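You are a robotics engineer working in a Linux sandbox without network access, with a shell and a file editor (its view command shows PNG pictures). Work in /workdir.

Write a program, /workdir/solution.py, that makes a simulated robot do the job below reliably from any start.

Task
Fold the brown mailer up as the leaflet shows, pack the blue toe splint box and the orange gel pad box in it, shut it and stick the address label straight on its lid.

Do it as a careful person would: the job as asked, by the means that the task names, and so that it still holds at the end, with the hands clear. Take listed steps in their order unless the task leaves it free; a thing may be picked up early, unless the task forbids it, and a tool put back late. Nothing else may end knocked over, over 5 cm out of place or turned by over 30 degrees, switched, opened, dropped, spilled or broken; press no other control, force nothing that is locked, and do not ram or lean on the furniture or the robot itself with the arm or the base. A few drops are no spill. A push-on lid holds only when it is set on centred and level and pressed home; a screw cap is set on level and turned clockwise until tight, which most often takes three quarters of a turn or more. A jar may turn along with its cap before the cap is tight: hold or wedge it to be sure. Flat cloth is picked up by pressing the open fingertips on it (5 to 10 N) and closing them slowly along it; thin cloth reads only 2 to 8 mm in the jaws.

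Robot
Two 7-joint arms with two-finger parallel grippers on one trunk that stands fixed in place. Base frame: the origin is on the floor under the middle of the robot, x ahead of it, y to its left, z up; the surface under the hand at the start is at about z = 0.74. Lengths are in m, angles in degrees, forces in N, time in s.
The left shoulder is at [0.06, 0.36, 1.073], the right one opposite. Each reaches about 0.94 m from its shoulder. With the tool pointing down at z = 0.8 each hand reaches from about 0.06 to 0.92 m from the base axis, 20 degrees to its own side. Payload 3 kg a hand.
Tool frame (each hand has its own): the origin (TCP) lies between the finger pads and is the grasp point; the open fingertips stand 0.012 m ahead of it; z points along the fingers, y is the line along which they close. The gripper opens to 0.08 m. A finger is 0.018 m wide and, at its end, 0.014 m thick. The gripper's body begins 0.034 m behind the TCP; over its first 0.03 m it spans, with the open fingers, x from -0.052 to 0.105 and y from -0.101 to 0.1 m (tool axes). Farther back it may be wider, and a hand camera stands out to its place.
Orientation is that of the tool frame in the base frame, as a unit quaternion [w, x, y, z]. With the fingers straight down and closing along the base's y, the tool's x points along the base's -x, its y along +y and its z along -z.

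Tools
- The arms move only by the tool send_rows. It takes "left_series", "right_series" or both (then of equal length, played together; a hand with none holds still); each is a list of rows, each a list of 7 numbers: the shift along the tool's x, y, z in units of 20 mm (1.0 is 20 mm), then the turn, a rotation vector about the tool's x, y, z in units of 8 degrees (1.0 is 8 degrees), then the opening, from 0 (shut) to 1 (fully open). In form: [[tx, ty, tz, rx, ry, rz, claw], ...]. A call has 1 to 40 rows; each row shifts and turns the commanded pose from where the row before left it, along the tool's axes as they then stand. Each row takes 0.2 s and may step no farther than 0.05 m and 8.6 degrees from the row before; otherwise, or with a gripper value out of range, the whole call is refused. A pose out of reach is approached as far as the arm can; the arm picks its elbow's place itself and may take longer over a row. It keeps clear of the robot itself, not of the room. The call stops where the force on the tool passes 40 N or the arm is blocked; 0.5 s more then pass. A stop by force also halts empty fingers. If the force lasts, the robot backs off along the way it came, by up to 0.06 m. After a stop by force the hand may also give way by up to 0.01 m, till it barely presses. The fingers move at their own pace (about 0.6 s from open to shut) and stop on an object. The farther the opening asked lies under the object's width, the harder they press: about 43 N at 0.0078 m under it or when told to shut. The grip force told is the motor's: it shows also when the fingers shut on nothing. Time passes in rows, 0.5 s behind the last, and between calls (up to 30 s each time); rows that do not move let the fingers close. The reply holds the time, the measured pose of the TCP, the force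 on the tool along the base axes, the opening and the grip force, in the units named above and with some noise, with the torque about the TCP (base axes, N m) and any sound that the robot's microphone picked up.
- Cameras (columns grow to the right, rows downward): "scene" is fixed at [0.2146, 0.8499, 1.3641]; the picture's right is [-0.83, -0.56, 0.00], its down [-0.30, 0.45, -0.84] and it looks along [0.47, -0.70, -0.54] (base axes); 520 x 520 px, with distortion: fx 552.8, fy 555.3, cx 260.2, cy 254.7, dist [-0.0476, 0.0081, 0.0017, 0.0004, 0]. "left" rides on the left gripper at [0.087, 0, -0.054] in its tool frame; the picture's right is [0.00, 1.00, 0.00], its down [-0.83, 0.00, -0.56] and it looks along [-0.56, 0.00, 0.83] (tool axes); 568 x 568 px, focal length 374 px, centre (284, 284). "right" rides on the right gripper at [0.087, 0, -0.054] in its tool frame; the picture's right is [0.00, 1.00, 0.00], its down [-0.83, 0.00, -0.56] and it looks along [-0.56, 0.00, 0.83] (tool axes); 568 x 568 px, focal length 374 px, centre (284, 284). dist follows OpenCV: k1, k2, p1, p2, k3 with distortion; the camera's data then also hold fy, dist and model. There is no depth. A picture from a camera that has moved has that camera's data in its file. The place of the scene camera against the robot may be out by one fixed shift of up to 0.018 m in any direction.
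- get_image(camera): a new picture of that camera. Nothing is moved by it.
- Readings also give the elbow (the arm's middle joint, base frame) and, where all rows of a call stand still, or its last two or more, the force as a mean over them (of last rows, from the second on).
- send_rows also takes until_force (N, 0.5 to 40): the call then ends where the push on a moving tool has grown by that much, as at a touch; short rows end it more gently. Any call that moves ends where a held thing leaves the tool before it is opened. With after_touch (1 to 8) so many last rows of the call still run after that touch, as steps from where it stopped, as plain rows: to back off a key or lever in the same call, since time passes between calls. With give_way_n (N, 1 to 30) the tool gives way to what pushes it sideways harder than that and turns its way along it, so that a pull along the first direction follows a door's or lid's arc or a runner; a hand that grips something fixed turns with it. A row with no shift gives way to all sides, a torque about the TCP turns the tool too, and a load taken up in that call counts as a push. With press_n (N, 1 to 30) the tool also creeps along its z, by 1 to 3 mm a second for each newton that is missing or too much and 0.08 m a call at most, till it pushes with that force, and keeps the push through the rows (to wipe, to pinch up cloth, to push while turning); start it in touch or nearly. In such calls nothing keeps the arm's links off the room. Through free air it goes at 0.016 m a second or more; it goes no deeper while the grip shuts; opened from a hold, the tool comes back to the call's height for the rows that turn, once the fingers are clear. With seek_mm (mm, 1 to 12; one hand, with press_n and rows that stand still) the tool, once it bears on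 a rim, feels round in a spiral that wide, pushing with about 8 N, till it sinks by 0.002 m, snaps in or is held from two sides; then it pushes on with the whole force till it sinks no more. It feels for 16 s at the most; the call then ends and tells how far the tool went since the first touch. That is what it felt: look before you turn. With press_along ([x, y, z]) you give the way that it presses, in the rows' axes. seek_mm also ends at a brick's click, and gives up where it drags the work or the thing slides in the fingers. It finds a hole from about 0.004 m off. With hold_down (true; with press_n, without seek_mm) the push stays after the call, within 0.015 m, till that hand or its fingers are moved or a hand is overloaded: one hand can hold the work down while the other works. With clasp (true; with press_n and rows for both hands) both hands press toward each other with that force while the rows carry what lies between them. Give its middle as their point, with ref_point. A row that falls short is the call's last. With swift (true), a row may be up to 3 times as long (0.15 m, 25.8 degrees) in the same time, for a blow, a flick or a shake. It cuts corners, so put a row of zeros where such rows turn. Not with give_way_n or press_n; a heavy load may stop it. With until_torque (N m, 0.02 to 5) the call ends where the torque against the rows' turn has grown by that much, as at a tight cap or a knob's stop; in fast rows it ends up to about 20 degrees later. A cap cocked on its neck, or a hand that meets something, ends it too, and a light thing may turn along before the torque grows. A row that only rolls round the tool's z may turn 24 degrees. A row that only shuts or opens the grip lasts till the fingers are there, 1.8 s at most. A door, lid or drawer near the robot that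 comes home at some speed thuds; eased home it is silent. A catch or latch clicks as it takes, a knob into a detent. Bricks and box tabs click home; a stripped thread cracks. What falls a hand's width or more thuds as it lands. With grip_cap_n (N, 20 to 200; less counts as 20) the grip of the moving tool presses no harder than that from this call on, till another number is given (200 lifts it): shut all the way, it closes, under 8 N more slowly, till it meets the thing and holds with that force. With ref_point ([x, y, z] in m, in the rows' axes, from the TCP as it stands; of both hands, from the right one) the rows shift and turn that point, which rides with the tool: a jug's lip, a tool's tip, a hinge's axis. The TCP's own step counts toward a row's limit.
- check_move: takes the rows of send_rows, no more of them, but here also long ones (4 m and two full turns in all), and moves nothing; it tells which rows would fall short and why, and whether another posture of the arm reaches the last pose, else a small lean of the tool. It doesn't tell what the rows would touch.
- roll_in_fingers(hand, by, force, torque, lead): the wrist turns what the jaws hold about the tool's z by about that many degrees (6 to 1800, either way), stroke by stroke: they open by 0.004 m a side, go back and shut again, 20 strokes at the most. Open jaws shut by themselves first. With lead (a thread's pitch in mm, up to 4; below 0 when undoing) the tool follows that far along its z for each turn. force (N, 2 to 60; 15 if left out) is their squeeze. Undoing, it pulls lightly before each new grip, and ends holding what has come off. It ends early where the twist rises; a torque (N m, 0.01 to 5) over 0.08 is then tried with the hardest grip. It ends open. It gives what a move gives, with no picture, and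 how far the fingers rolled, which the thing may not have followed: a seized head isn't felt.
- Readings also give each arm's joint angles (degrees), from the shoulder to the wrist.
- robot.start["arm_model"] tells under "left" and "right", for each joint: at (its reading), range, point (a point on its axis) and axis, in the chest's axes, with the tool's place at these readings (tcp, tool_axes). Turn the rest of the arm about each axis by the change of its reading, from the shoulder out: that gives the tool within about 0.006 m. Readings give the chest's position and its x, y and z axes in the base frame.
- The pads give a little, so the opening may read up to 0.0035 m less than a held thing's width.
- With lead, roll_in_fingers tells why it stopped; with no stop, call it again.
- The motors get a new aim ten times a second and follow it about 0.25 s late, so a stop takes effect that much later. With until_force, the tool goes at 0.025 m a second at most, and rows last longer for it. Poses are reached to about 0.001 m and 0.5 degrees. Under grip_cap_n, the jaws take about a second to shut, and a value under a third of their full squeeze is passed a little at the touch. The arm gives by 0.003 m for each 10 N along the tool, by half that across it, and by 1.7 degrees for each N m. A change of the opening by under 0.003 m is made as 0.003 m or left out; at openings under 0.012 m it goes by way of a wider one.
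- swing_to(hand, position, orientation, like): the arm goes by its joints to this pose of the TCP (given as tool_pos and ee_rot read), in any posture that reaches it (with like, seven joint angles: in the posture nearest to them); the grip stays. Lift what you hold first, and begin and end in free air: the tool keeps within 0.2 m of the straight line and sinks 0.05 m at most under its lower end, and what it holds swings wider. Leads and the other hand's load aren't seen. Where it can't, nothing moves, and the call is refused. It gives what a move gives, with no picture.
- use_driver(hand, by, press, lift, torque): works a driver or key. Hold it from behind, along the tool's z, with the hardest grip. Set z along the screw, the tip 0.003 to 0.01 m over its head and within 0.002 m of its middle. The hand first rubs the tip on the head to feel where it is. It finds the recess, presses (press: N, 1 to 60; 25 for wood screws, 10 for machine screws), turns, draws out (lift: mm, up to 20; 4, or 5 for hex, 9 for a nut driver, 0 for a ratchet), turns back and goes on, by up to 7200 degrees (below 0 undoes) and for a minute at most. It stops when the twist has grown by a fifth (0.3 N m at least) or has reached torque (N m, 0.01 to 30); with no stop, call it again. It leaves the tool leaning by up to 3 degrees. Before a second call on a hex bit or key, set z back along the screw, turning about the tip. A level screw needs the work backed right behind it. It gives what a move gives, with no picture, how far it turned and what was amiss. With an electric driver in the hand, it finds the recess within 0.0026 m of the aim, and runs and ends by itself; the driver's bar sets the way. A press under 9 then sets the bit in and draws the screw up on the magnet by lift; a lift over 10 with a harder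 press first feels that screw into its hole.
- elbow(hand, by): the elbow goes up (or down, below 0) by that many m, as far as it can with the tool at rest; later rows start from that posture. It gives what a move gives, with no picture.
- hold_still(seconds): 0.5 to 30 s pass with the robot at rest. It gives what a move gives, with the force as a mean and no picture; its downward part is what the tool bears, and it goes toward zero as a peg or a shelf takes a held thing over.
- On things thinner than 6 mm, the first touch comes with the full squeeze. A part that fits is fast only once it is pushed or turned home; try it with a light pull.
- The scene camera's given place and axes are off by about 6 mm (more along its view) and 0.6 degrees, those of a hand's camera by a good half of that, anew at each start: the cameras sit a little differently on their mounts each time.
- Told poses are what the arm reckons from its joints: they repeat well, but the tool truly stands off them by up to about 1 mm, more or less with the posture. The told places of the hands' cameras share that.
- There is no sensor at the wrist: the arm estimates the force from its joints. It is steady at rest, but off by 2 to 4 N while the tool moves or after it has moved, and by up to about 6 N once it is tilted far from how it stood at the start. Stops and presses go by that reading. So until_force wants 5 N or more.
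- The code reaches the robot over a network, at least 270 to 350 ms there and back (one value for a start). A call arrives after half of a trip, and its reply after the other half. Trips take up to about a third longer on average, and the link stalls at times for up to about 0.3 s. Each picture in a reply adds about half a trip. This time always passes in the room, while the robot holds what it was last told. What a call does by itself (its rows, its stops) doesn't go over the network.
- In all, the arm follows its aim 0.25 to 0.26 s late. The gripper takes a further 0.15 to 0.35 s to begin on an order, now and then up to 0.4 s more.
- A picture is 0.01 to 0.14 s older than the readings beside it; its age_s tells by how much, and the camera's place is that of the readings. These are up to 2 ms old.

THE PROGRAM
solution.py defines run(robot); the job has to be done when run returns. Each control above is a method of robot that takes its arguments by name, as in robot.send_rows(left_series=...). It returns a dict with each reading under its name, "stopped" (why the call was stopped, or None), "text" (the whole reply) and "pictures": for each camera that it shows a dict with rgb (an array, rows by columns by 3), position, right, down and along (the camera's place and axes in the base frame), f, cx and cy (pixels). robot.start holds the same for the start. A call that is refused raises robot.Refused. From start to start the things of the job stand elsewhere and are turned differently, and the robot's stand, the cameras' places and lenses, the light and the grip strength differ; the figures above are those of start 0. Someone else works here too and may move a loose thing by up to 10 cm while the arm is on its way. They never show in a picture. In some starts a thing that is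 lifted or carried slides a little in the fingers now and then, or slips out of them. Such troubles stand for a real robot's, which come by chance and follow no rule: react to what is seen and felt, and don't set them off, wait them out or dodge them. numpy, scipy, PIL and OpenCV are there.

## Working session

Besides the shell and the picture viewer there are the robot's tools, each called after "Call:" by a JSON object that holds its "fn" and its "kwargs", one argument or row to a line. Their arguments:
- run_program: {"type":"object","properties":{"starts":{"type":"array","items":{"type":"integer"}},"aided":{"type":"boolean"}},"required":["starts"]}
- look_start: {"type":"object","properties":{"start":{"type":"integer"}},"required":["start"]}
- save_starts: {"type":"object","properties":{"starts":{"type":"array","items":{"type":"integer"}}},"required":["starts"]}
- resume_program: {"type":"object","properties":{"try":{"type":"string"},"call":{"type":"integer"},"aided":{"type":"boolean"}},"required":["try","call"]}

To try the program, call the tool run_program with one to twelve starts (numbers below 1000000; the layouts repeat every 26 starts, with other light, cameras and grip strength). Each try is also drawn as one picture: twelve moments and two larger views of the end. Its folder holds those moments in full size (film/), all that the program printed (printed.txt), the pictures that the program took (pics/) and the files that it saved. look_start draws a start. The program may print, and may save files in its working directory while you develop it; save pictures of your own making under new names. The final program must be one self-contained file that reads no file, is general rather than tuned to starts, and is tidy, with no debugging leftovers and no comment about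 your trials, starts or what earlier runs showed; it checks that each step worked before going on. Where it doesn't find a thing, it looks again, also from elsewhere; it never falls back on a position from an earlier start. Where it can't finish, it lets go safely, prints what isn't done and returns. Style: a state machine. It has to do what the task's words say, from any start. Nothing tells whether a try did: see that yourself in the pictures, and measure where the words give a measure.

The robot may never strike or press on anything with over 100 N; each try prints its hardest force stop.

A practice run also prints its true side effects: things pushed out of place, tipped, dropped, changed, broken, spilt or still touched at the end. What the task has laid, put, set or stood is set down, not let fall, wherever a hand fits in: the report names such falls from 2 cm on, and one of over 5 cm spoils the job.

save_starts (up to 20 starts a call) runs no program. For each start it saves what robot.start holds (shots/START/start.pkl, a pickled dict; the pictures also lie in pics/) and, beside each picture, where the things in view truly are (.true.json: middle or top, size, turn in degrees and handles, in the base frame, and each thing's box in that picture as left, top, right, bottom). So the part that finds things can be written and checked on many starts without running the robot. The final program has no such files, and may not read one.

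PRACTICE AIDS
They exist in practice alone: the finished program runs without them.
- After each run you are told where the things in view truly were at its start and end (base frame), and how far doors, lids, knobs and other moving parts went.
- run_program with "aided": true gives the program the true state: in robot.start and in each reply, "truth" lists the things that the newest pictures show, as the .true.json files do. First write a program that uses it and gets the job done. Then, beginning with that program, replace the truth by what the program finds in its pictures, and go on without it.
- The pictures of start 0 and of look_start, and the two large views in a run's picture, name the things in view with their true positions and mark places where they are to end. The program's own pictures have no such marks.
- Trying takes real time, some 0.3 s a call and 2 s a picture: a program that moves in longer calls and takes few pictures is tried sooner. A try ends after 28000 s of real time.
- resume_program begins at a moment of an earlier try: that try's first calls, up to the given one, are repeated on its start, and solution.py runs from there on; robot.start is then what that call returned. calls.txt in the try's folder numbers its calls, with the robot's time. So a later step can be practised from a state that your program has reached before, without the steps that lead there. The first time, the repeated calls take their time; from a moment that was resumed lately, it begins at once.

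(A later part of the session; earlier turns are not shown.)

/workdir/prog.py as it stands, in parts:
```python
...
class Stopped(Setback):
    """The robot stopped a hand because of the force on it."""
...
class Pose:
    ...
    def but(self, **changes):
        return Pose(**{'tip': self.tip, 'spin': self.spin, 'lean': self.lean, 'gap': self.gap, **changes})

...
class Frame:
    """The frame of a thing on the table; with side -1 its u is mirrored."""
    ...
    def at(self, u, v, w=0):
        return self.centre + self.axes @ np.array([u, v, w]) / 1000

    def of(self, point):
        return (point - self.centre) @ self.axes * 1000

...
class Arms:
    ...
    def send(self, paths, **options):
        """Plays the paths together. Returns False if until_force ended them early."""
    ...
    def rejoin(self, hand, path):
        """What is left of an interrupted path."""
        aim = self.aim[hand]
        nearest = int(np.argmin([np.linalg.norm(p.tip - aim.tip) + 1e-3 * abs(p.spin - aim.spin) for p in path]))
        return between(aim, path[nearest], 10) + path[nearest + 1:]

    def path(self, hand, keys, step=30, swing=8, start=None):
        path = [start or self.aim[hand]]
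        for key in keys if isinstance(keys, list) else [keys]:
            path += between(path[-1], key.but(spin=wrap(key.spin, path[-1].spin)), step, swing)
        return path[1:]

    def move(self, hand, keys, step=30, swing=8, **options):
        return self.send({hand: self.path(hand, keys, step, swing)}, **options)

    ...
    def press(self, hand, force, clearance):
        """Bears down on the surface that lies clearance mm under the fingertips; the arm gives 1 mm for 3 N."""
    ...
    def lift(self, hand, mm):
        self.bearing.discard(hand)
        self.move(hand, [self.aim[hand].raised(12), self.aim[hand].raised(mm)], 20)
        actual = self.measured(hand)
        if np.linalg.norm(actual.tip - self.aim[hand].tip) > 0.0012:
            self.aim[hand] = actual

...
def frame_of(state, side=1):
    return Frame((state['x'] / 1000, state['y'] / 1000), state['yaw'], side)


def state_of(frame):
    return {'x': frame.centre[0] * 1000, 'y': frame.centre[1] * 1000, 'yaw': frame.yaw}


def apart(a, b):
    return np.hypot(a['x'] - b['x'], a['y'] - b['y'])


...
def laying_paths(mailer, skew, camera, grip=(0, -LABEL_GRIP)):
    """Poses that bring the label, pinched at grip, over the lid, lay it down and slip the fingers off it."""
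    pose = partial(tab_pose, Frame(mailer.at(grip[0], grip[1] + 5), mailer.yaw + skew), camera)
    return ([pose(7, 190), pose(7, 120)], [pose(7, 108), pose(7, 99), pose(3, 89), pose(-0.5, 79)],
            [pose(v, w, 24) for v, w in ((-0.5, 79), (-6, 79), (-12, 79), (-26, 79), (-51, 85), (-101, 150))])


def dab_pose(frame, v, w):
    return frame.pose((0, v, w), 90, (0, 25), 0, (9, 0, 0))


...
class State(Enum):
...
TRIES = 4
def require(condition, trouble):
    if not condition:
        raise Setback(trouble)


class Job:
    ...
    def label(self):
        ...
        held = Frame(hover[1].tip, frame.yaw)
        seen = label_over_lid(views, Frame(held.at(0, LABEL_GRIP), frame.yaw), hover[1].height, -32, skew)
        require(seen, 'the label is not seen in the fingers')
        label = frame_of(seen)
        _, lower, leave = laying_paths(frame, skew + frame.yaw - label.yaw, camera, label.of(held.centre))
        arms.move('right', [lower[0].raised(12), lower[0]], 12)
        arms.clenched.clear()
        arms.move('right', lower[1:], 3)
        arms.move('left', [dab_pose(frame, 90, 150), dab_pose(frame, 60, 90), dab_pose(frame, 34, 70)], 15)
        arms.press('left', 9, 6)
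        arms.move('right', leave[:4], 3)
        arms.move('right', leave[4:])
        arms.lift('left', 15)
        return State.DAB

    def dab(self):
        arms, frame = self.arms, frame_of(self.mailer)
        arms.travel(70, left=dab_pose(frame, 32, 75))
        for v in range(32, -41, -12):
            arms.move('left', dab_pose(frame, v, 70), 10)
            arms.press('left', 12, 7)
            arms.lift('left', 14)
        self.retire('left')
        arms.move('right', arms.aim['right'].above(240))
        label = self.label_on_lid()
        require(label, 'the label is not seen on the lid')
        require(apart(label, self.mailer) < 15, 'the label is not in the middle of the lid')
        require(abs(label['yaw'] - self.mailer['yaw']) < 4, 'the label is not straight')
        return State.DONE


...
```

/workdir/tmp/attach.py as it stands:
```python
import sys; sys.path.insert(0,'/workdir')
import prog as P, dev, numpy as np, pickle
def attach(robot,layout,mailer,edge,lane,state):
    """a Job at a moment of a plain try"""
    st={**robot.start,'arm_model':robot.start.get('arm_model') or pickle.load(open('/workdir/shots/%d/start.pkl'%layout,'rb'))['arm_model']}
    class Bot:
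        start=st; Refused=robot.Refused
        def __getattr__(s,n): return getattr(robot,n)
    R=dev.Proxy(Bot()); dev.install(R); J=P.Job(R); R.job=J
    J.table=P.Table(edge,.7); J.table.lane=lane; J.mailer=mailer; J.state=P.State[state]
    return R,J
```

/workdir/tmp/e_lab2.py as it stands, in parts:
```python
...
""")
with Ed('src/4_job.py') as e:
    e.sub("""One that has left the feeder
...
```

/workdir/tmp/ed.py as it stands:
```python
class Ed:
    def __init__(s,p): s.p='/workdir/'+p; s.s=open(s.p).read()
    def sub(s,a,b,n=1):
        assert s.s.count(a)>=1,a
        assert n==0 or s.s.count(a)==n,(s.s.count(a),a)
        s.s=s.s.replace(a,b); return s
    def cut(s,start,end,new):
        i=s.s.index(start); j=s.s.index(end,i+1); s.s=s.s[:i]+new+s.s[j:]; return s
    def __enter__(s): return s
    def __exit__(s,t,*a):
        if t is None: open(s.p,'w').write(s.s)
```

```bash
cd /workdir && python3 - <<'EOF'
import sys; sys.path.insert(0,'tmp')
from ed import Ed
with Ed('src/4_job.py') as e:
    e.sub("""        arms.move('left', [dab_pose(frame, 90, 150), dab_pose(frame, 60, 90), dab_pose(frame, 34, 70)], 15)
        arms.press('left', 9, 6)
        arms.move('right', leave[:4], 3)
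        arms.move('right', leave[4:])
        arms.lift('left', 15)
        return State.DAB
""","""        arms.move('left', [dab_pose(frame, 90, 150), dab_pose(frame, 60, 90)], 15)
        self.slip_off(dab_pose(frame, 34, 70), arms.path('right', leave[:4], 3))
        arms.move('right', leave[4:])
        arms.lift('left', 15)
        return State.DAB

    def slip_off(self, hold, path):
        \"\"\"Holds the label down while the fingers come off it. After a stop it is pressed down anew
        and they go on, since the label would twist if they were drawn clear with it clinging to them.\"\"\"
        arms = self.arms
        for _ in range(TRIES):
            with suppress(Stopped):
                arms.move('left', hold, 15)
                arms.press('left', 9, 6)
                return arms.send({'right': arms.rejoin('right', path)})
        raise Stopped('the fingers do not come off the label')
""")
EOF
cat src/*.py > prog.py
cat > solution.py <<'EOF'
import sys; sys.path.insert(0,'/workdir/tmp')
from attach import *
def run(robot):
    m={'x':525.5,'y':98,'yaw':-0.6,'back':90,'lid':90,'tuck':90,'front':90}
    for s in (1,-1): m.update({(k,s):90 for k in ('wing','front ear','back ear','outer','top','inner')})
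    R,J=attach(robot,18,m,.400,.1,'DAB'); a=J.arms
    J.table.things={'feeder':{'x':582,'y':-385,'yaw':-81}}
    f=P.frame_of(m); r=a.aim['right']; z=r.axes[:,2]; yaw=np.degrees(np.arctan2(z[1],z[0]))-90
    g=f.of(P.Frame(r.tip,yaw).at(0,.5)); 
    for cam in (0,180):
        _,lower,leave=P.laying_paths(f,yaw-f.yaw,cam,(g[0],g[1]-5))
        if abs(lower[-1].axes-r.axes).max()<.1: break
    print(yaw,cam,g,(lower[-1].tip-r.tip)*1000)
    a.aim['right']=r.but(gap=24); a.aim['left']=a.aim['left'].but(gap=0); a.bearing.add('left')
    J.slip_off(P.dab_pose(f,34,70),a.path('right',leave[:4],3))
    a.move('right',leave[4:]); a.lift('left',15)
    J.run()
EOF
```

```text
(no output)
```

Call:
{"fn": "resume_program", "kwargs": {
  "try": "114_start54904",
  "call": 433
}}

```text
start 54904: the program ran to its end; ended at 1067 s after 38 calls; force stops 1, the hardest at 40 N; side effects: none; picture: runs/118_start54904/film.png
truly, at the start (base frame, m): brown mailer middle [0.641, -0.143, 0.741], turned 27.0 degrees; blue toe splint box middle [0.525, 0.372, 0.749], turned 16.0 degrees; brown mailer inside top [0.639, -0.139, 0.743], turned 27.0 degrees; orange gel pad box middle [0.485, 0.219, 0.748], turned -16.0 degrees; address label middle [0.54, -0.392, 0.815], turned -81.0 degrees; brown mailer tuck flap middle [0.524, 0.083, 0.741], turned to -0.0 degrees (shut 90.0, open 0.0); brown mailer lid middle [0.561, 0.01, 0.741], turned to -0.0 degrees (shut 90.0, open 0.0); brown mailer right lid wing middle [0.654, 0.059, 0.741], turned to 0.0 degrees (shut 90.0, open 0.0); brown mailer left lid wing middle [0.469, -0.037, 0.741], turned to 0.0 degrees (shut 90.0, open 0.0); label feeder middle [0.582, -0.385, 0.777], turned -81.0 degrees;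 brown mailer left inner wall middle [0.472, -0.231, 0.741], turned to 0.0 degrees (shut 90.0, open 0.0); brown mailer left wall top middle [0.501, -0.216, 0.741], turned to 0.0 degrees (shut 90.0, open 0.0); brown mailer left outer wall middle [0.531, -0.2, 0.741], turned to -0.0 degrees (shut 90.0, open 0.0); brown mailer left front ear middle [0.579, -0.272, 0.741], turned to -0.0 degrees (shut 90.0, open 0.0); brown mailer back wall middle [0.601, -0.065, 0.741], turned to -0.0 degrees (shut 90.0, open 0.0); brown mailer left back ear middle [0.5, -0.12, 0.741], turned to 0.0 degrees (shut 90.0, open 0.0)
truly, at the end (base frame, m): address label middle [0.525, 0.101, 0.802], turned 0.0 degrees; brown mailer front wall middle [0.525, 0.041, 0.772], turned to 89.2 degrees (shut 90.0, open 0.0); brown mailer tuck flap middle [0.525, 0.044, 0.771], turned to 88.4 degrees (shut 90.0, open 0.0); brown mailer lid middle [0.525, 0.098, 0.8], turned to 91.2 degrees (shut 90.0, open 0.0); brown mailer right wall top middle [0.616, 0.097, 0.803], turned to 86.5 degrees (shut 90.0, open 0.0); brown mailer left wall top middle [0.435, 0.099, 0.803], turned to 89.8 degrees (shut 90.0, open 0.0); brown mailer right lid wing middle [0.608, 0.098, 0.778], turned to 89.0 degrees (shut 90.0, open 0.0); brown mailer left lid wing middle [0.443, 0.099, 0.778], turned to 89.0 degrees (shut 90.0, open 0.0); brown mailer right inner wall middle [0.612, 0.097, 0.773], turned to 92.8 degrees (shut 90.0, open 0.0); brown mailer left inner wall middle [0.439, 0.099, 0.773], turned to 89.5 degrees (shut 90.0, open 0.0); brown mailer right outer wall middle [0.619, 0.097, 0.772], turned to 89.6 degrees (shut 90.0, open 0.0); brown mailer left outer wall middle [0.432, 0.099, 0.772], turned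 to 89.5 degrees (shut 90.0, open 0.0); brown mailer back wall middle [0.526, 0.154, 0.772], turned to 91.2 degrees (shut 90.0, open 0.0); label feeder middle [0.582, -0.385, 0.777], turned -81.0 degrees
truly, parts that move: brown mailer tuck flap turns from 90 (shut) to 0 (open) degrees: -0 at the start, -0 to 88.4 on the way, 88.4 at the end; brown mailer lid turns from 90 (shut) to 0 (open) degrees: -0 at the start, -0 to 91.2 on the way, 91.2 at the end; brown mailer right lid wing turns from 90 (shut) to 0 (open) degrees: 0 at the start, 0 to 89 on the way, 89 at the end; brown mailer left lid wing turns from 90 (shut) to 0 (open) degrees: 0 at the start, 0 to 89 on the way, 89 at the end; brown mailer left inner wall turns from 90 (shut) to 0 (open) degrees: 0 at the start, 0 to 89.5 on the way, 89.5 at the end; brown mailer left wall top turns from 90 (shut) to 0 (open) degrees: 0 at the start, 0 to 89.8 on the way, 89.8 at the end; brown mailer left outer wall turns from 90 (shut) to 0 (open) degrees: -0 at the start, -0 to 89.5 on the way, 89.5 at the end; brown mailer left front ear turns from 90 (shut) to 0 (open) degrees: -0 at the start, -0 to -0 on the way, -0 at the end
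30.234220454074915 180 [ -1.5 -21.5   0. ] [0.  0.  0.3]
The mailer is packed, shut and labelled.
```

```bash
cd /workdir && cp tmp/prog_114.py solution.py; grep -o "M([^)]*)" runs/085_start36/trace.txt | tail -3; sed -n 140,604p src/4_job.py
```

```text
M(580 139 0 t0)
M(579 135 0 t0)
M(579 136 0 t0)
        return max(120, (corners[:, 2].max(initial=0) - TABLE) * 1000 + 45)

    def survey(self):
        views = self.scan()
        mailer = search(MAILER, views, [view.brown for view in views], {'x': 620, 'y': 60, 'yaw': 0}, 264, 180, 12)
        middle = frame_of(mailer).at(0, PIVOT)
        across = self.views_from(**{hand: lookout(hand, middle, 0.14) for hand in HANDS})
        behind = self.views_from(200, **{hand: overhead((0.68, middle[1] + 0.15 * sense), 200, spin=-150 * sense)
                                         for hand, sense in OUTWARD.items()})
        every = views + across + behind
        masks = [view.brown for view in every]
        mailer, _ = fit(MAILER, every, masks, mailer, ROUGH, (24, 12))
        self.mailer, share = fit(MAILER, every, masks, mailer, ROUGH, (12, 6, 4, 3), self.eyes.mount)
        require(share > 0.7, 'the mailer is not in sight')
        edge = table_edge(views[:2] + across, 0, np.arange(0.3, 0.56, 0.001), np.arange(-0.4, 0.5, 0.004))
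        require(edge, "the table's front edge is not in sight")
        left = table_edge(views[2:3], 1, np.arange(0.5, 0.95, 0.002), np.arange(edge + 0.03, edge + 0.6, 0.004))
        require(left, "the table's left edge is not in sight")
        table = Table(edge, left)
        table.things = {name: find_good(views[::2], name, table.bounds) or find_good(every, name, table.bounds)
                        for name in GOODS}
        table.things['feeder'] = find_feeder(views[1::2], table.bounds)
        for name, state in table.things.items():
            require(state, 'the %s box is not in sight' % name)
        table.choose_lane()
        self.table = table
        return State.CLEAR

    # ------------------------------------------------------------ the two boxes

    def locate(self, name):
        """Hovers over a box till it is seen right below the left hand, in reach. Returns whether that came about."""
        things, bounds = self.table.things, self.table.bounds
        for _ in range(6):
            before, hover = things[name], hover_pose(things[name])
            views = self.views_from(self.headroom(), left=hover.above(self.headroom(hover)))
            found = find_good(views, name, bounds)
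            if not found:
                found = find_good(self.scan(), name, bounds)
                self.retire('right')
            if not found:
                break
            things[name] = found
            if apart(found, before) < 25:
                if line_to(found)[1] <= 0:
                    return True
                self.draw_near(name)
        return False

    def draw_near(self, name):
        """Draws a box into reach with the shut fingers pressed on its top; they get farther when they lean."""
        arms, state = self.arms, self.table.things[name]
        line, excess = line_to(state)
        touch, way = line.pose((-12, 0, GOODS[name][2] + 6), 0, (-26, 0), 0, TIP_EDGE), -excess - 25
        arms.travel(self.headroom(), left=touch.above(70))
        arms.feel('left', touch)
        arms.press('left', 10, 6)
        arms.move('left', line.shifted(arms.aim['left'], way), 6)
        arms.lift('left', 40)
        self.table.things[name] = state_of(Frame(line.at(way, 0), state['yaw']))

    def find(self, name):
        require(self.locate(name), 'the %s box is not in sight' % name)

    def pick(self, name):
        arms, state = self.arms, self.table.things[name]
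        room = min(clearance(other, size, border(state, GOODS[name])).min() for other, size in self.table.others(name))
        grasp = grasp_pose(state, 76 if room > 35 else 62)
        arms.travel(0, left=grasp.above(120))
        arms.feel('left', grasp.raised(35))
        require(lies_at(*self.eyes.views(['left']), name, state), 'the %s box has moved' % name)
        arms.feel('left', grasp)
        arms.grip('left', 0, grip_cap_n=20)
        require(abs(arms.opening('left') + 1.5 - GOODS[name][1]) < 4, 'the %s box is not in the fingers' % name)
        self.taken_at = arms.aim['left']
        self.carry(name, self.taken_at.raised(30))

    def carry(self, name, keys, step=20):
        self.arms.move('left', keys, step)
        if self.arms.opening('left') < GOODS[name][1] - 8:
            self.taken_at = None
            raise Setback('the %s box slipped out of the fingers' % name)

    def put_down(self, pose, height):
        arms, self.taken_at = self.arms, None
        arms.travel(height, left=pose.but(gap=0).raised(12))
        arms.move('left', pose.but(gap=0), 4, until_force=8)
        arms.grip('left', 66, grip_cap_n=200)
        arms.lift('left', 40)

    def clear(self):
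        table = self.table
        for name in sorted(GOODS, key=lambda name: -table.things[name]['y']):
            if table.in_the_way(name, table.things[name]) > -15:
                self.find(name)
            if table.in_the_way(name, table.things[name]) > 0:
                spot = table.parking(name, self.mailer)
                self.pick(name)
                self.carry(name, grasp_pose(spot, 0).raised(30))
                table.things[name] = spot
                self.put_down(grasp_pose(spot, 0), 0)
                self.find(name)
                require(table.in_the_way(name, table.things[name]) < 15, 'the %s box is still in the way' % name)
        return State.WINGS

    # ------------------------------------------------------------ the flat blank

    def place(self, goal, slack=1):
        """Drags the blank to goal and returns its frame there."""
        for _ in range(12):
            frame = frame_of(self.mailer, goal.side)
            off = [*(goal.centre - frame.centre)[:2] * 1000, wrap(goal.yaw - frame.yaw)]
            if (np.abs(off) < slack * np.array([3.5, 10, 1.5])).all():
                return frame
            self.drag(*self.table.plan_drag(self.mailer, goal))
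        raise Setback('the mailer does not come to its place')

    def drag(self, end, hand, u):
        """One stroke toward end, with the open fingers pressed on the card while the other hand watches."""
        arms, watcher = self.arms, other(hand)
        frames = glide(frame_of(self.mailer), end, 6, 1.8, PIVOT)
        frames = [frame for frame in frames if abs(frame.yaw - frames[0].yaw) < 101]
        spots, way = np.array([frame.at(u, 0) for frame in frames]), frames[-1].yaw - frames[0].yaw
        first = frames[0].pose((u, 0, 9), 90 if 'back' in self.mailer else 0, gap=78)
        outermost = max([*spots, frames[-1].at(0, PIVOT)], key=lambda spot: spot[1] * OUTWARD[watcher])
        near = np.linalg.norm(arms.aim[hand].tip - first.tip) < 0.06
        arms.travel(30 if near else self.headroom(), **{
            hand: first.but(spin=wrap(first.spin, SPIN_MID[hand] - way / 2, 180)),
            watcher: lookout(watcher, (frames[-1].at(0, PIVOT)[0], outermost[1]))})
        arms.press(hand, 21, 6)
        if not near:
            self.confirm(watcher)
        pressed, last = arms.aim[hand], spots[-1] - spots[-2]
        spots[-1] += 0.0025 * last / (np.linalg.norm(last) + 1e-4)        # the arm and the pads give a little
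        self.slide(hand, [pressed.but(tip=spot + UP * pressed.height / 1000,
                                      spin=pressed.spin + 1.06 * (frame.yaw - frames[0].yaw))
                          for spot, frame in zip(spots[1:], frames[1:])], frames[1:])
        arms.lift(hand, 30)
        self.look(self.eyes.views([watcher]))

    def slide(self, hand, poses, frames):
        """Takes the mailer along through its frames, and notes how far it has come even if the hand is stopped."""
        try:
            self.arms.move(hand, poses)
        finally:
            reached = cdist([self.arms.aim[hand].tip], [pose.tip for pose in poses]).argmin()
            self.mailer.update(state_of(frames[reached]))

    def approach(self, hand, keys):
        """The keys, led by a pose above the first to which the hand can swing from its lookout."""
        start = lookout(hand, frame_of(self.mailer).at(0, PIVOT))
        return [keys[0].above(self.headroom(start, keys[0]))] + keys

    def pin(self, hand, pose, force, work):
        """Holds the blank down with one hand, checks its place with the other and takes that to its work."""
        arms, work = self.arms, self.approach(other(hand), work)
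        self.retire()
        arms.enter(hand, self.approach(hand, [pose]), work)
        arms.move(hand, [pose.raised(50), pose], 25)
        arms.press(hand, force, 6)
        self.confirm(other(hand))
        arms.enter(other(hand), work)

    def crease(self, hand, hold, pose_at, length, deep, seconds, rest):
        """While the other hand presses at hold, gets under an overhanging flap and bends it to deep,
        so that it springs back to the angle in rest."""
        arms, outside, last = self.arms, pose_at(-16, length + 12), pose_at(60)
        self.pin(other(hand), hold, 21, [outside] + arc(pose_at, -16, deep, 20) + [last, last.above(120)])
        arms.move(hand, outside.raised(32))
        arms.feel(hand, outside)
        arms.move(hand, pose_at(-16), 12)
        self.folding = rest
        arms.move(hand, arc(pose_at, -16, deep))
        arms.wait(seconds)
        arms.move(hand, arc(pose_at, deep, 60))
        arms.lift(other(hand), 30)
        self.watch()

    def wings(self):
        for side in (1, -1):
            angle = self.mailer.get(('wing', side), 0)
            if angle < 79:
                frame = self.place(self.table.station(155, 90, side), 1.6)
                worker, holder = hands_of(frame)
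                hold = frame.pose((-44, 113, 10), 180, (-15 * (holder == 'right'), 0), 44)
                self.crease(worker, hold, partial(wing_pose, frame), 51, 151 if angle > 50 else 145, 5,
                            {('wing', side): 86})
        for side in (1, -1):
            self.require_angle(('wing', side), 79, 100)
        return State.TUCK

    def tuck(self):
        frame = self.place(self.table.station(32, 0, -1))
        hold = frame.pose((-20, 144, 12), -90, (0, -24), 50)
        self.crease('left', hold, partial(tuck_pose, frame), 55, 160, 10 + 8 * self.tries, {'tuck': 98})
        self.require_angle('tuck', 75, 115)
        return State.BACK_WALL

    def buckle(self, poses):
        """Pushes along the lid, pose by pose, till it gives way."""
        peak = 0
        for pose in poses:
            self.arms.move('left', pose, 12)
            push = np.linalg.norm(self.arms.force('left'))
            if push < peak - 8:
                return
            peak = max(peak, push)
        raise Setback('the lid does not bend back')

    def back_wall(self):
        """Led by the tuck flap, the lid and the back wall first rise as one. A push along them then bends
        the lid back, and the lid pushes the wall over far enough to stay upright. The right hand holds
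        the base down, first near the crease and then out of the wall's way."""
        arms, frame = self.arms, self.place(self.table.station(32, 0, -1), 3)

        def straight(*keys):
            return [tuck_pinch(frame, span * ray(rise), slope) for rise, span, slope in keys]

        def bent(*keys):
            return [tuck_pinch(frame, BACK_SPAN * ray(wall) + LID_SPAN * ray(lid), slope) for wall, lid, slope in keys]
        wall = self.mailer.get('back', 0)
        lid = wall + self.mailer.get('lid', 0)
        pinch = bent((wall, lid, min(lid + self.mailer['tuck'], 90)))[0].but(gap=42)
        rise = straight(*[key for key in ((7, 171, 90), (15, 171, 92), (25, 171, 95), (35, 171, 98), (48, 171, 95),
                                          (60, 171, 98), (68, 171, 90), (74, 171, 82)) if key[0] > wall])
        sink = straight((68, 171, 76), (60, 171, 70), (48, 171, 60), (35, 171, 52), (22, 171, 46))
        over = bent((90, 25, 70), (105, 33, 70), (120, 40, 68), (135, 44, 65), (150, 46, 65), (165, 48, 65))
        near, far = (frame.pose((-25, v, 12), -90, (0, -25), 80) for v in (-4, -26))
        self.pin('right', near, 22, [pinch.backed(50), pinch] + rise + sink + over)
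        arms.move('left', pinch.backed(50))
        arms.move('left', pinch, 12)
        self.pinch('left', 'the tuck flap', CARD)
        self.folding = {'back': 85, 'lid': -62, 'tuck': 49}
        if wall - lid < 25:
            arms.move('left', rise + rise[-1:] * 10 + sink, 12)
        arms.move('right', [near.raised(-2), far.raised(-2)], 8)
        arms.press('right', 22, 4)
        if wall - lid < 25:
            self.buckle(straight(*[(22, span, 46) for span in range(163, 126, -4)]))
            arms.move('left', bent((66, 3, 55), (78, 14, 66)), 6)
        arms.move('left', over, 6)
        arms.wait(15 + 5 * self.tries)
        arms.move('left', bent((150, 46, 65), (135, 42, 65), (115, 36, 68), (100, 31, 72), (88, 27, 78)), 6)
        arms.grip('left', 36)
        arms.move('left', arms.aim['left'].backed(50))
        arms.lift('right', 20)
        self.mailer.update({('back ear', side): -42 for side in (1, -1)})
        self.watch()
        self.require_angle('back', 68, 100)
        return State.FRONT_WALL

    def front_wall(self):
        frame = self.place(self.table.station(32, 0, -1), 3)
        hold = frame.pose((-111, 21, 10), 90, gap=80)
        self.crease('right', hold, partial(front_pose, frame), 60, 139, 28, {'front': 79})
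        self.require_angle('front', 62, 100)
        return State.LEFT_EARS

    # ------------------------------------------------------------ the ends

    def pinch(self, hand, what, thickness):
        self.arms.send({hand: [self.arms.aim[hand].but(gap=0)] * 3})
        require(abs(self.arms.opening(hand) - thickness) < 0.3 * thickness + 0.7, what + ' is not in the fingers')

    def way_out(self, pinch):
        return [pinch.backed(50), pinch.backed(50).above(self.headroom(pinch)).but(lean=(0, 0))]

    def let_go(self, hand):
        self.retire(other(hand))
        self.arms.grip(hand, 34)
        self.arms.move(hand, self.way_out(self.arms.aim[hand]), 20)

    def hold(self, goal, work=None, lean=(0, 0)):
        """Pinches the front wall with the holding hand of goal and slides the mailer there by it,
        in a posture that leaves the other hand room for its work."""
        arms, (hand, worker), frame = self.arms, hands_of(goal), frame_of(self.mailer, goal.side)
        steps = glide(frame, Frame(goal.centre, wrap(goal.yaw, frame.yaw)), 15, 6)
        poses, pinch = [front_pinch(step, lean) for step in steps], frame.shifted(front_pinch(frame, lean, 34), v=-4)
        self.retire()
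        arms.enter(hand, self.approach(hand, [pinch.backed(45)] + poses), work, self.way_out(poses[-1]))
        arms.move(hand, pinch.backed(45))
        self.confirm(worker)
        arms.move(hand, [pinch, front_pinch(frame, lean, 34)], 15)
        self.pinch(hand, 'the front wall', CARD)
        self.slide(hand, poses, steps)
        require(arms.opening(hand) > CARD / 2, 'the front wall slipped out of the fingers')

    def fold_ears(self, side):
        arms, station = self.arms, self.table.station
        frame = station(110, -90, side) if side < 0 else station(80, -105, side, -30)
        holder, hand = hands_of(frame)
        ways = {ear: ear_paths(frame, ear) for ear in EAR_SWEEPS}
        self.hold(frame, sum(ways['front ear'], []), (-22, -4))       # leaning out, so that the ear clears the base
        self.folding = {(ear, side): 83 for ear in ways}
        for ear, (come, sweep, leave) in ways.items():
            if self.mailer.get((ear, side), 0) < (70 if self.tries > 1 else 58):
                arms.enter(hand, come + sweep + leave)
                arms.move(hand, come[1])
                arms.move(hand, sweep[0], 15)
                arms.move(hand, sweep[1:], 9)
                arms.wait(3 + 5 * self.tries)
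                arms.move(hand, leave, 12)
                self.retire(hand)
        self.let_go(holder)
        self.watch()
        for ear in ways:
            self.require_angle((ear, side), 58, 180)

    def left_ears(self):
        self.fold_ears(-1)
        return State.RIGHT_EARS

    def right_ears(self):
        self.fold_ears(1)
        return State.RIGHT_WALL

    def roll_wall(self, side):
        arms, station, angle = self.arms, self.table.station, self.mailer.get(('outer', side), 0)
        if angle > 75 and 'click' in arms.heard:
            return
        arms.heard = ''
        frame = station(25, -90, side, 110) if side < 0 else station(80, -105, side)
        holder, hand = hands_of(frame)
        under, up, over, down = roll_paths(frame, sprung=angle > 35)
        out = [wall_pose(frame, 32, 34, 95), wall_pose(frame, 90, 34, 95), wall_pose(frame, 120, 34, 167)]
        way = [under[0].above(120), *under, *up, *over, *down, wall_pose(frame, 20, 34), *out]
        self.hold(frame, way, (-22, 0))
        arms.enter(hand, way)
        arms.move(hand, under[0])
        arms.feel(hand, under[1])
        arms.move(hand, under[2], 12)
        self.folding = {(panel, side): 90 for panel in ('outer', 'top', 'inner')}
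        arms.move(hand, up)
        arms.move(hand, over, 6)
        arms.move(hand, down, 6, 5)
        latched = self.latch(hand, frame)
        arms.move(hand, out, 12)
        self.let_go(holder)
        self.watch()
        require(latched, 'the tabs of the wall did not click home')
        self.require_angle(('outer', side), 75, 105)

    def latch(self, hand, frame):
        """Squeezes the double wall flat and bears down on it, with another gap between the fingers each time.
        Returns whether its tabs have clicked home."""
        arms = self.arms
        for gap in (8.7, 8.3, 9, 8, 8.5):
            arms.move(hand, wall_pose(frame, 26, 34), 6)
            arms.grip(hand, 0)
            arms.wait(6)
            self.enclose(hand, wall_pose(frame, 26, gap))
            with suppress(Stopped):
                self.bear_down(hand)
            arms.move(hand, wall_pose(frame, 21, arms.aim[hand].gap), 4)
            arms.grip(hand, 34)
            if 'click' in arms.heard:
                with suppress(Stopped):
                    arms.press(hand, 26, 2)
                    arms.wait(3)
                arms.lift(hand, 12)
                return True
        return False

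    def enclose(self, hand, pose):
        """Closes the fingers round the wall, loosely enough for them to slide down it."""
        for more in (0, 0.2, 0.4):
            self.arms.grip(hand, 16)
            self.arms.send({hand: [pose.but(gap=pose.gap + more)] * 4})
            if self.arms.reply[hand + '_grasp_force'] < 12:
                return

    def bear_down(self, hand):
        """Presses the palm on the wall, while the fingers keep its tabs over their slots, till they click."""
        arms = self.arms
        arms.move(hand, arms.aim[hand].raised(-5), 3)
        for _ in range(11):
            missing = 33 - np.linalg.norm(arms.force(hand))
            if 'click' in arms.heard:
                break
            if missing > 2 and arms.aim[hand].height > 5:
                arms.move(hand, arms.aim[hand].raised(-min(missing / 4, 3)))
            else:
                arms.wait(2)

    def right_wall(self):
        self.roll_wall(1)
        return State.LEFT_WALL

    def left_wall(self):
        self.roll_wall(-1)
        self.mailer['back'] = 90
        return State.PACK_BLUE

    # ------------------------------------------------------------ packing, shutting and labelling

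    def bring(self, goal):
        """Slides the folded mailer to goal, unless it is there, and returns its frame."""
        frame = frame_of(self.mailer)
        if np.linalg.norm(goal.centre - frame.centre) > 0.015 or abs(wrap(goal.yaw - frame.yaw)) > 8:
            self.hold(goal.sided(-1))
            self.let_go('right')
            self.folding = {'lid': self.mailer['lid']}
            self.watch()
        return frame_of(self.mailer, goal.side)

    def packed(self, name, frame, under):
        """Whether the box is seen lying in the mailer."""
        x, y, _ = frame.at(0, 0)
        views = self.views_from(self.headroom(), left=frame.pose((30, -10, 200), 180, gap=80))
        return bool(find_good(views, name, (x - 0.04, x + 0.04, y - 0.05, y + 0.05), under))

    def make_room(self):
        """Slides the mailer away from a box that lies or leans beside it, and pushes one that hangs on its rim in."""
        self.aside = 100
        frame = self.bring(self.table.station(90, -90, right=self.aside))
        self.arms.travel(self.headroom(), left=packing_pose(frame, -155, 0, 120, -12))
        self.arms.feel('left', packing_pose(frame, -155, 0, 68, -12))
        self.arms.move('left', packing_pose(frame, -62, 0, 68, -12), 5, until_force=12)
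        self.arms.move('left', self.arms.aim['left'].backed(50))
        return frame

    def lay_flat(self, name, frame):
        """Tips the box over if it has come to stand or lean beside the mailer."""
        arms, spot = self.arms, frame.at(-240, 0)
        for heading in (75, 0, 40):
            views = [view for spin in (0, -90)
                     for view in self.views_from(self.headroom(), left=overhead(spot, 180, 0.14, spin))]
            middle = middle_of(views, name, spot)
            height = 0 if middle is None else frame.of(middle)[2]
            if height < 22:
                return
            start, end = (Frame(middle, heading).pose((u, 0, 1.1 * height), 180, gap=10) for u in (-62, 30))
            arms.travel(self.headroom(), left=start.above(125))
            arms.feel('left', start)
            arms.move('left', end, 5, until_force=12)
            self.table.things[name] = state_of(Frame(end.tip, 90))

    def pack(self, name, under):
        """Lays a box in the mailer, on the height under. It comes in from the side, below the open lid."""
        arms, frame = self.arms, self.bring(self.table.station(90, -90, right=self.aside))
        if not self.locate(name) or apart(self.table.things[name], self.mailer) < 220:
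            frame = self.make_room()
            if self.packed(name, frame, under):
                return
        if self.aside or self.tries:
            self.lay_flat(name, frame)
            self.find(name)
        self.pick(name)
        pose, (u, v, _) = partial(packing_pose, frame), frame.of(arms.aim['left'].tip)
        self.carry(name, [pose(min(u, -230), v, 42), pose(-210, 0, 45)])
        self.confirm('right')
        self.carry(name, [pose(-175, 0, 92, -12), pose(0, 0, 92, -12), pose(0, 2, max(42, under + 27), -8)], 36)
        arms.move('left', pose(0, 2, max(27, under + 12), -8), 5, until_force=10)
        self.taken_at = None
        arms.grip('left', GOODS[name][1] + 5.5, grip_cap_n=200)
        arms.move('left', [arms.aim['left'].backed(60), pose(-20, -35, 100).but(gap=60)], 15)
        require(self.packed(name, frame, under), 'the %s box is not in the mailer' % name)

    def pack_blue(self):
        self.pack('blue', CARD)
        return State.PACK_ORANGE

    def pack_orange(self):
        self.pack('orange', CARD + GOODS['blue'][2])
        return State.SHUT
```

```bash
cd /workdir && grep -n "def apart" -A4 src/*.py; grep -n "def state_of" -A4 src/*.py; sed -n 400,434p src/2_vision.py; cat mk.sh
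```

```text
src/2_vision.py:104:def apart(a, b):
src/2_vision.py-105-    return np.hypot(a['x'] - b['x'], a['y'] - b['y'])
src/2_vision.py-106-
src/2_vision.py-107-
src/2_vision.py-108-MAILER = Shape(mailer_panels(), 0, CARD, 6)
src/2_vision.py:100:def state_of(frame):
src/2_vision.py-101-    return {'x': frame.centre[0] * 1000, 'y': frame.centre[1] * 1000, 'yaw': frame.yaw}
src/2_vision.py-102-
src/2_vision.py-103-
src/2_vision.py-104-def apart(a, b):
def find_feeder(views, bounds):
    """The dark body of the feeder, turned so that its label sticks out toward -v."""
    masks = [np.float32(np.clip((0.8 - view.light) / 0.3, 0, 1) * (abs(view.warm) < 0.1)) for view in views]
    for state in patches(views, [mask > 0.7 for mask in masks], 45, 200, bounds):
        state, _ = fit(FEEDER, views, masks, search(FEEDER, views, masks, state, 32, 45, 8), ROUGH, (16, 8))

        def paleness(yaw):
            frame = frame_of({**state, 'yaw': yaw})
            front = np.array([frame.at(u, v, LABEL_HEIGHT) for u in range(-20, 21, 5) for v in range(-50, -14, 5)])
            return sum(sample(view.light * view.free, view.pixel(front)).sum() for view in views)
        yaw = wrap(max(state['yaw'] + 90 * np.arange(4), key=paleness))
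        state, share = fit(FEEDER, views, masks, {**state, 'yaw': yaw}, ROUGH, (12, 6))
        if share > 0.3:
            return state
    return None


def find_label(views, feeder):
    """The label on the feeder, by its edges against the dark body."""
    frame = frame_of(feeder)
    masks = [closed(np.clip((view.light - 0.5) / 0.45, 0, 1), 5) for view in views]
    state, share = fit(slab(*LABEL_SIZE, LABEL_HEIGHT, LABEL_HEIGHT + 0.2), views, masks,
                       state_of(Frame(frame.at(0, -LABEL_OUT), frame.yaw)), {'x': 5, 'y': 5, 'yaw': 3}, (10, 5, 3))
    return state if share > 0.35 else None


def label_over_lid(views, expected, height, droop=0, skew=0):
    """The label, by its edges against the mailer. It is at height where it is pinched and droops from there,
    in the direction of the fingers, which are askew to it by skew."""
    panel = None, (0, -LABEL_GRIP), ray(90 + skew), oblong(-30, 30, -40, 40)
    shape = Shape({'droop': panel}, height, height + 0.2, 4)
    masks = [closed((1 - view.brown) * np.clip((view.light - 0.6) / 0.3, 0, 1), 7) for view in views]
    spread = {'x': 6, 'y': 6, 'yaw': 10, 'droop': 15 if droop else 0.1}
    state, share = fit(shape, views, masks, {**state_of(expected), 'droop': droop}, spread, (28, 14, 6, 3))
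    return state if share > 0.4 else None
#!/bin/bash
cd /workdir; cat src/*.py > prog.py; export OMP_NUM_THREADS=1; for k in "$@"; do python3 mock.py 1 $k > tmp/m_$k.txt 2>&1 & done; wait; for k in "$@"; do cat tmp/m_$k.txt; done | grep -v 'is packed' | cut -c1-${W:-170}
```

```bash
cd /workdir && python3 - <<'EOF'
import sys; sys.path.insert(0,'tmp')
from ed import Ed
with Ed('src/4_job.py') as e:
    e.sub("""        require(label, 'the label is not seen on the lid')
""","""        require(apart(self.mailer, state_of(frame)) < 10, 'the mailer has moved')
        require(label, 'the label is not seen on the lid')
""")
EOF
./mk.sh 9 1; tail -n 2 tmp/m_9.txt tmp/m_1.txt | cut -c1-150; diff prog.py tmp/prog_114.py; awk 'length>120' prog.py | wc -l; python3 -m pyflakes prog.py 2>&1 | head -3; cp prog.py solution.py; cp prog.py tmp/prog_119.py; grep -n "open(\|pickle\|imwrite\|truth" solution.py
```

```text
9 lane 0.10 t 961 pics 57 {'blue': '11,8'} l124>(51 52)+0 c55 r29 0.3s | l124>(155 0)+171 c68 r0 0.0s | l124>(155 0)+71 c83 r0 0.0s | l124>(32 0)-90 c83 r0 0.0s
     WIl0 WIr-0 WIr16 WIl8 WIl0 WIr-0 WIl21 WIr-1 WIl0 WIr-0 TUl0 TUr-0 TUr12 TUl44 TUl0 TUr-0 BAr32 BAl10 BAl0 BAr-0 FRl8 FRr-24 FRl0 FRr-0 LEr54 LEl1 LEl0 LEl-2 LEl0 LE
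     WINGS limit left 7 10,-5,8,167,68,27,-136 100
     WINGS AA 51 r.wrist/l6 L17,26,8,145,-22,10,-44 R54,27,-4,131,55,32,-90 151
     FRONT_WALL left lid 6 cam 331
     LEFT_EARS HH 10 body/block 415
     RIGHT_EARS HH 10 block/body 485
     RIGHT_WALL AA 55 r.bump/w L-15,23,37,149,38,14,-123 R79,25,-34,128,26,33,40 589
     PACK_BLUE left lid 6 fing+ 731
     PACK_ORANGE left lid 6 fing+ 765
     SHUT AA 53 l.body/w L8,8,13,141,63,35,-35 R29,46,5,98,78,35,-124 824
     LABEL right lid 4 pad- 912
1 lane 0.10 t 928 pics 55 {} l-124>(85 108)+0 c101 r152 0.4s | l-124>(155 0)-107 c104 r0 0.0s | l124>(155 0)-7 c104 r0 0.0s | l124>(32 0)-90 c97 r0 0.0s
     WIl0 WIr-0 WIr16 WIl8 WIl0 WIr-0 WIl21 WIr-1 WIl0 WIr-0 TUl0 TUr-0 TUr12 TUl44 TUl0 TUr-0 BAr32 BAl10 BAl0 BAr-0 FRl8 FRr-24 FRl0 FRr-0 LEr54 LEl1 LEl0 LEl-2 LEl0 LE
     WINGS AA 44 r.block/l6 L42,26,-8,115,5,40,-58 R3,-4,25,131,2,53,-63 41
     WINGS limit left 7 10,-5,8,167,68,27,-136 71
     FRONT_WALL left lid 6 cam 302
     LEFT_EARS HH 10 body/block 386
     RIGHT_EARS HH 10 block/body 456
     RIGHT_WALL AA 55 r.bump/w L-15,23,37,149,38,14,-123 R79,25,-34,128,26,33,40 560
     PACK_BLUE left lid 6 fing+ 699
     PACK_ORANGE left lid 6 fing+ 730
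     SHUT AA 53 l.body/w L8,8,13,141,63,35,-35 R29,46,5,98,78,35,-124 789
     LABEL right lid 4 pad+ 879
     DAB sw right low -22 pad- 927
     DAB sw right lid 7 body 927
     DAB sw right feeder 27 cam 927
==> tmp/m_9.txt <==
     SHUT AA 53 l.body/w L8,8,13,141,63,35,-35 R29,46,5,98,78,35,-124 824
     LABEL right lid 4 pad- 912

==> tmp/m_1.txt <==
     DAB sw right lid 7 body 927
     DAB sw right feeder 27 cam 927
1830,1831c1830,1832
<         arms.move('left', [dab_pose(frame, 90, 150), dab_pose(frame, 60, 90)], 15)
<         self.slip_off(dab_pose(frame, 34, 70), arms.path('right', leave[:4], 3))
---
>         arms.move('left', [dab_pose(frame, 90, 150), dab_pose(frame, 60, 90), dab_pose(frame, 34, 70)], 15)
>         arms.press('left', 9, 6)
>         arms.move('right', leave[:4], 3)
1836,1846d1836
<     def slip_off(self, hold, path):
<         """Holds the label down while the fingers come off it. After a stop it is pressed down anew
<         and they go on, since the label would twist if they were drawn clear with it clinging to them."""
<         arms = self.arms
<         for _ in range(TRIES):
<             with suppress(Stopped):
<                 arms.move('left', hold, 15)
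<                 arms.press('left', 9, 6)
<                 return arms.send({'right': arms.rejoin('right', path)})
<         raise Stopped('the fingers do not come off the label')
< 
1857d1846
<         require(apart(self.mailer, state_of(frame)) < 10, 'the mailer has moved')
0
python3.13: No module named pyflakes
```

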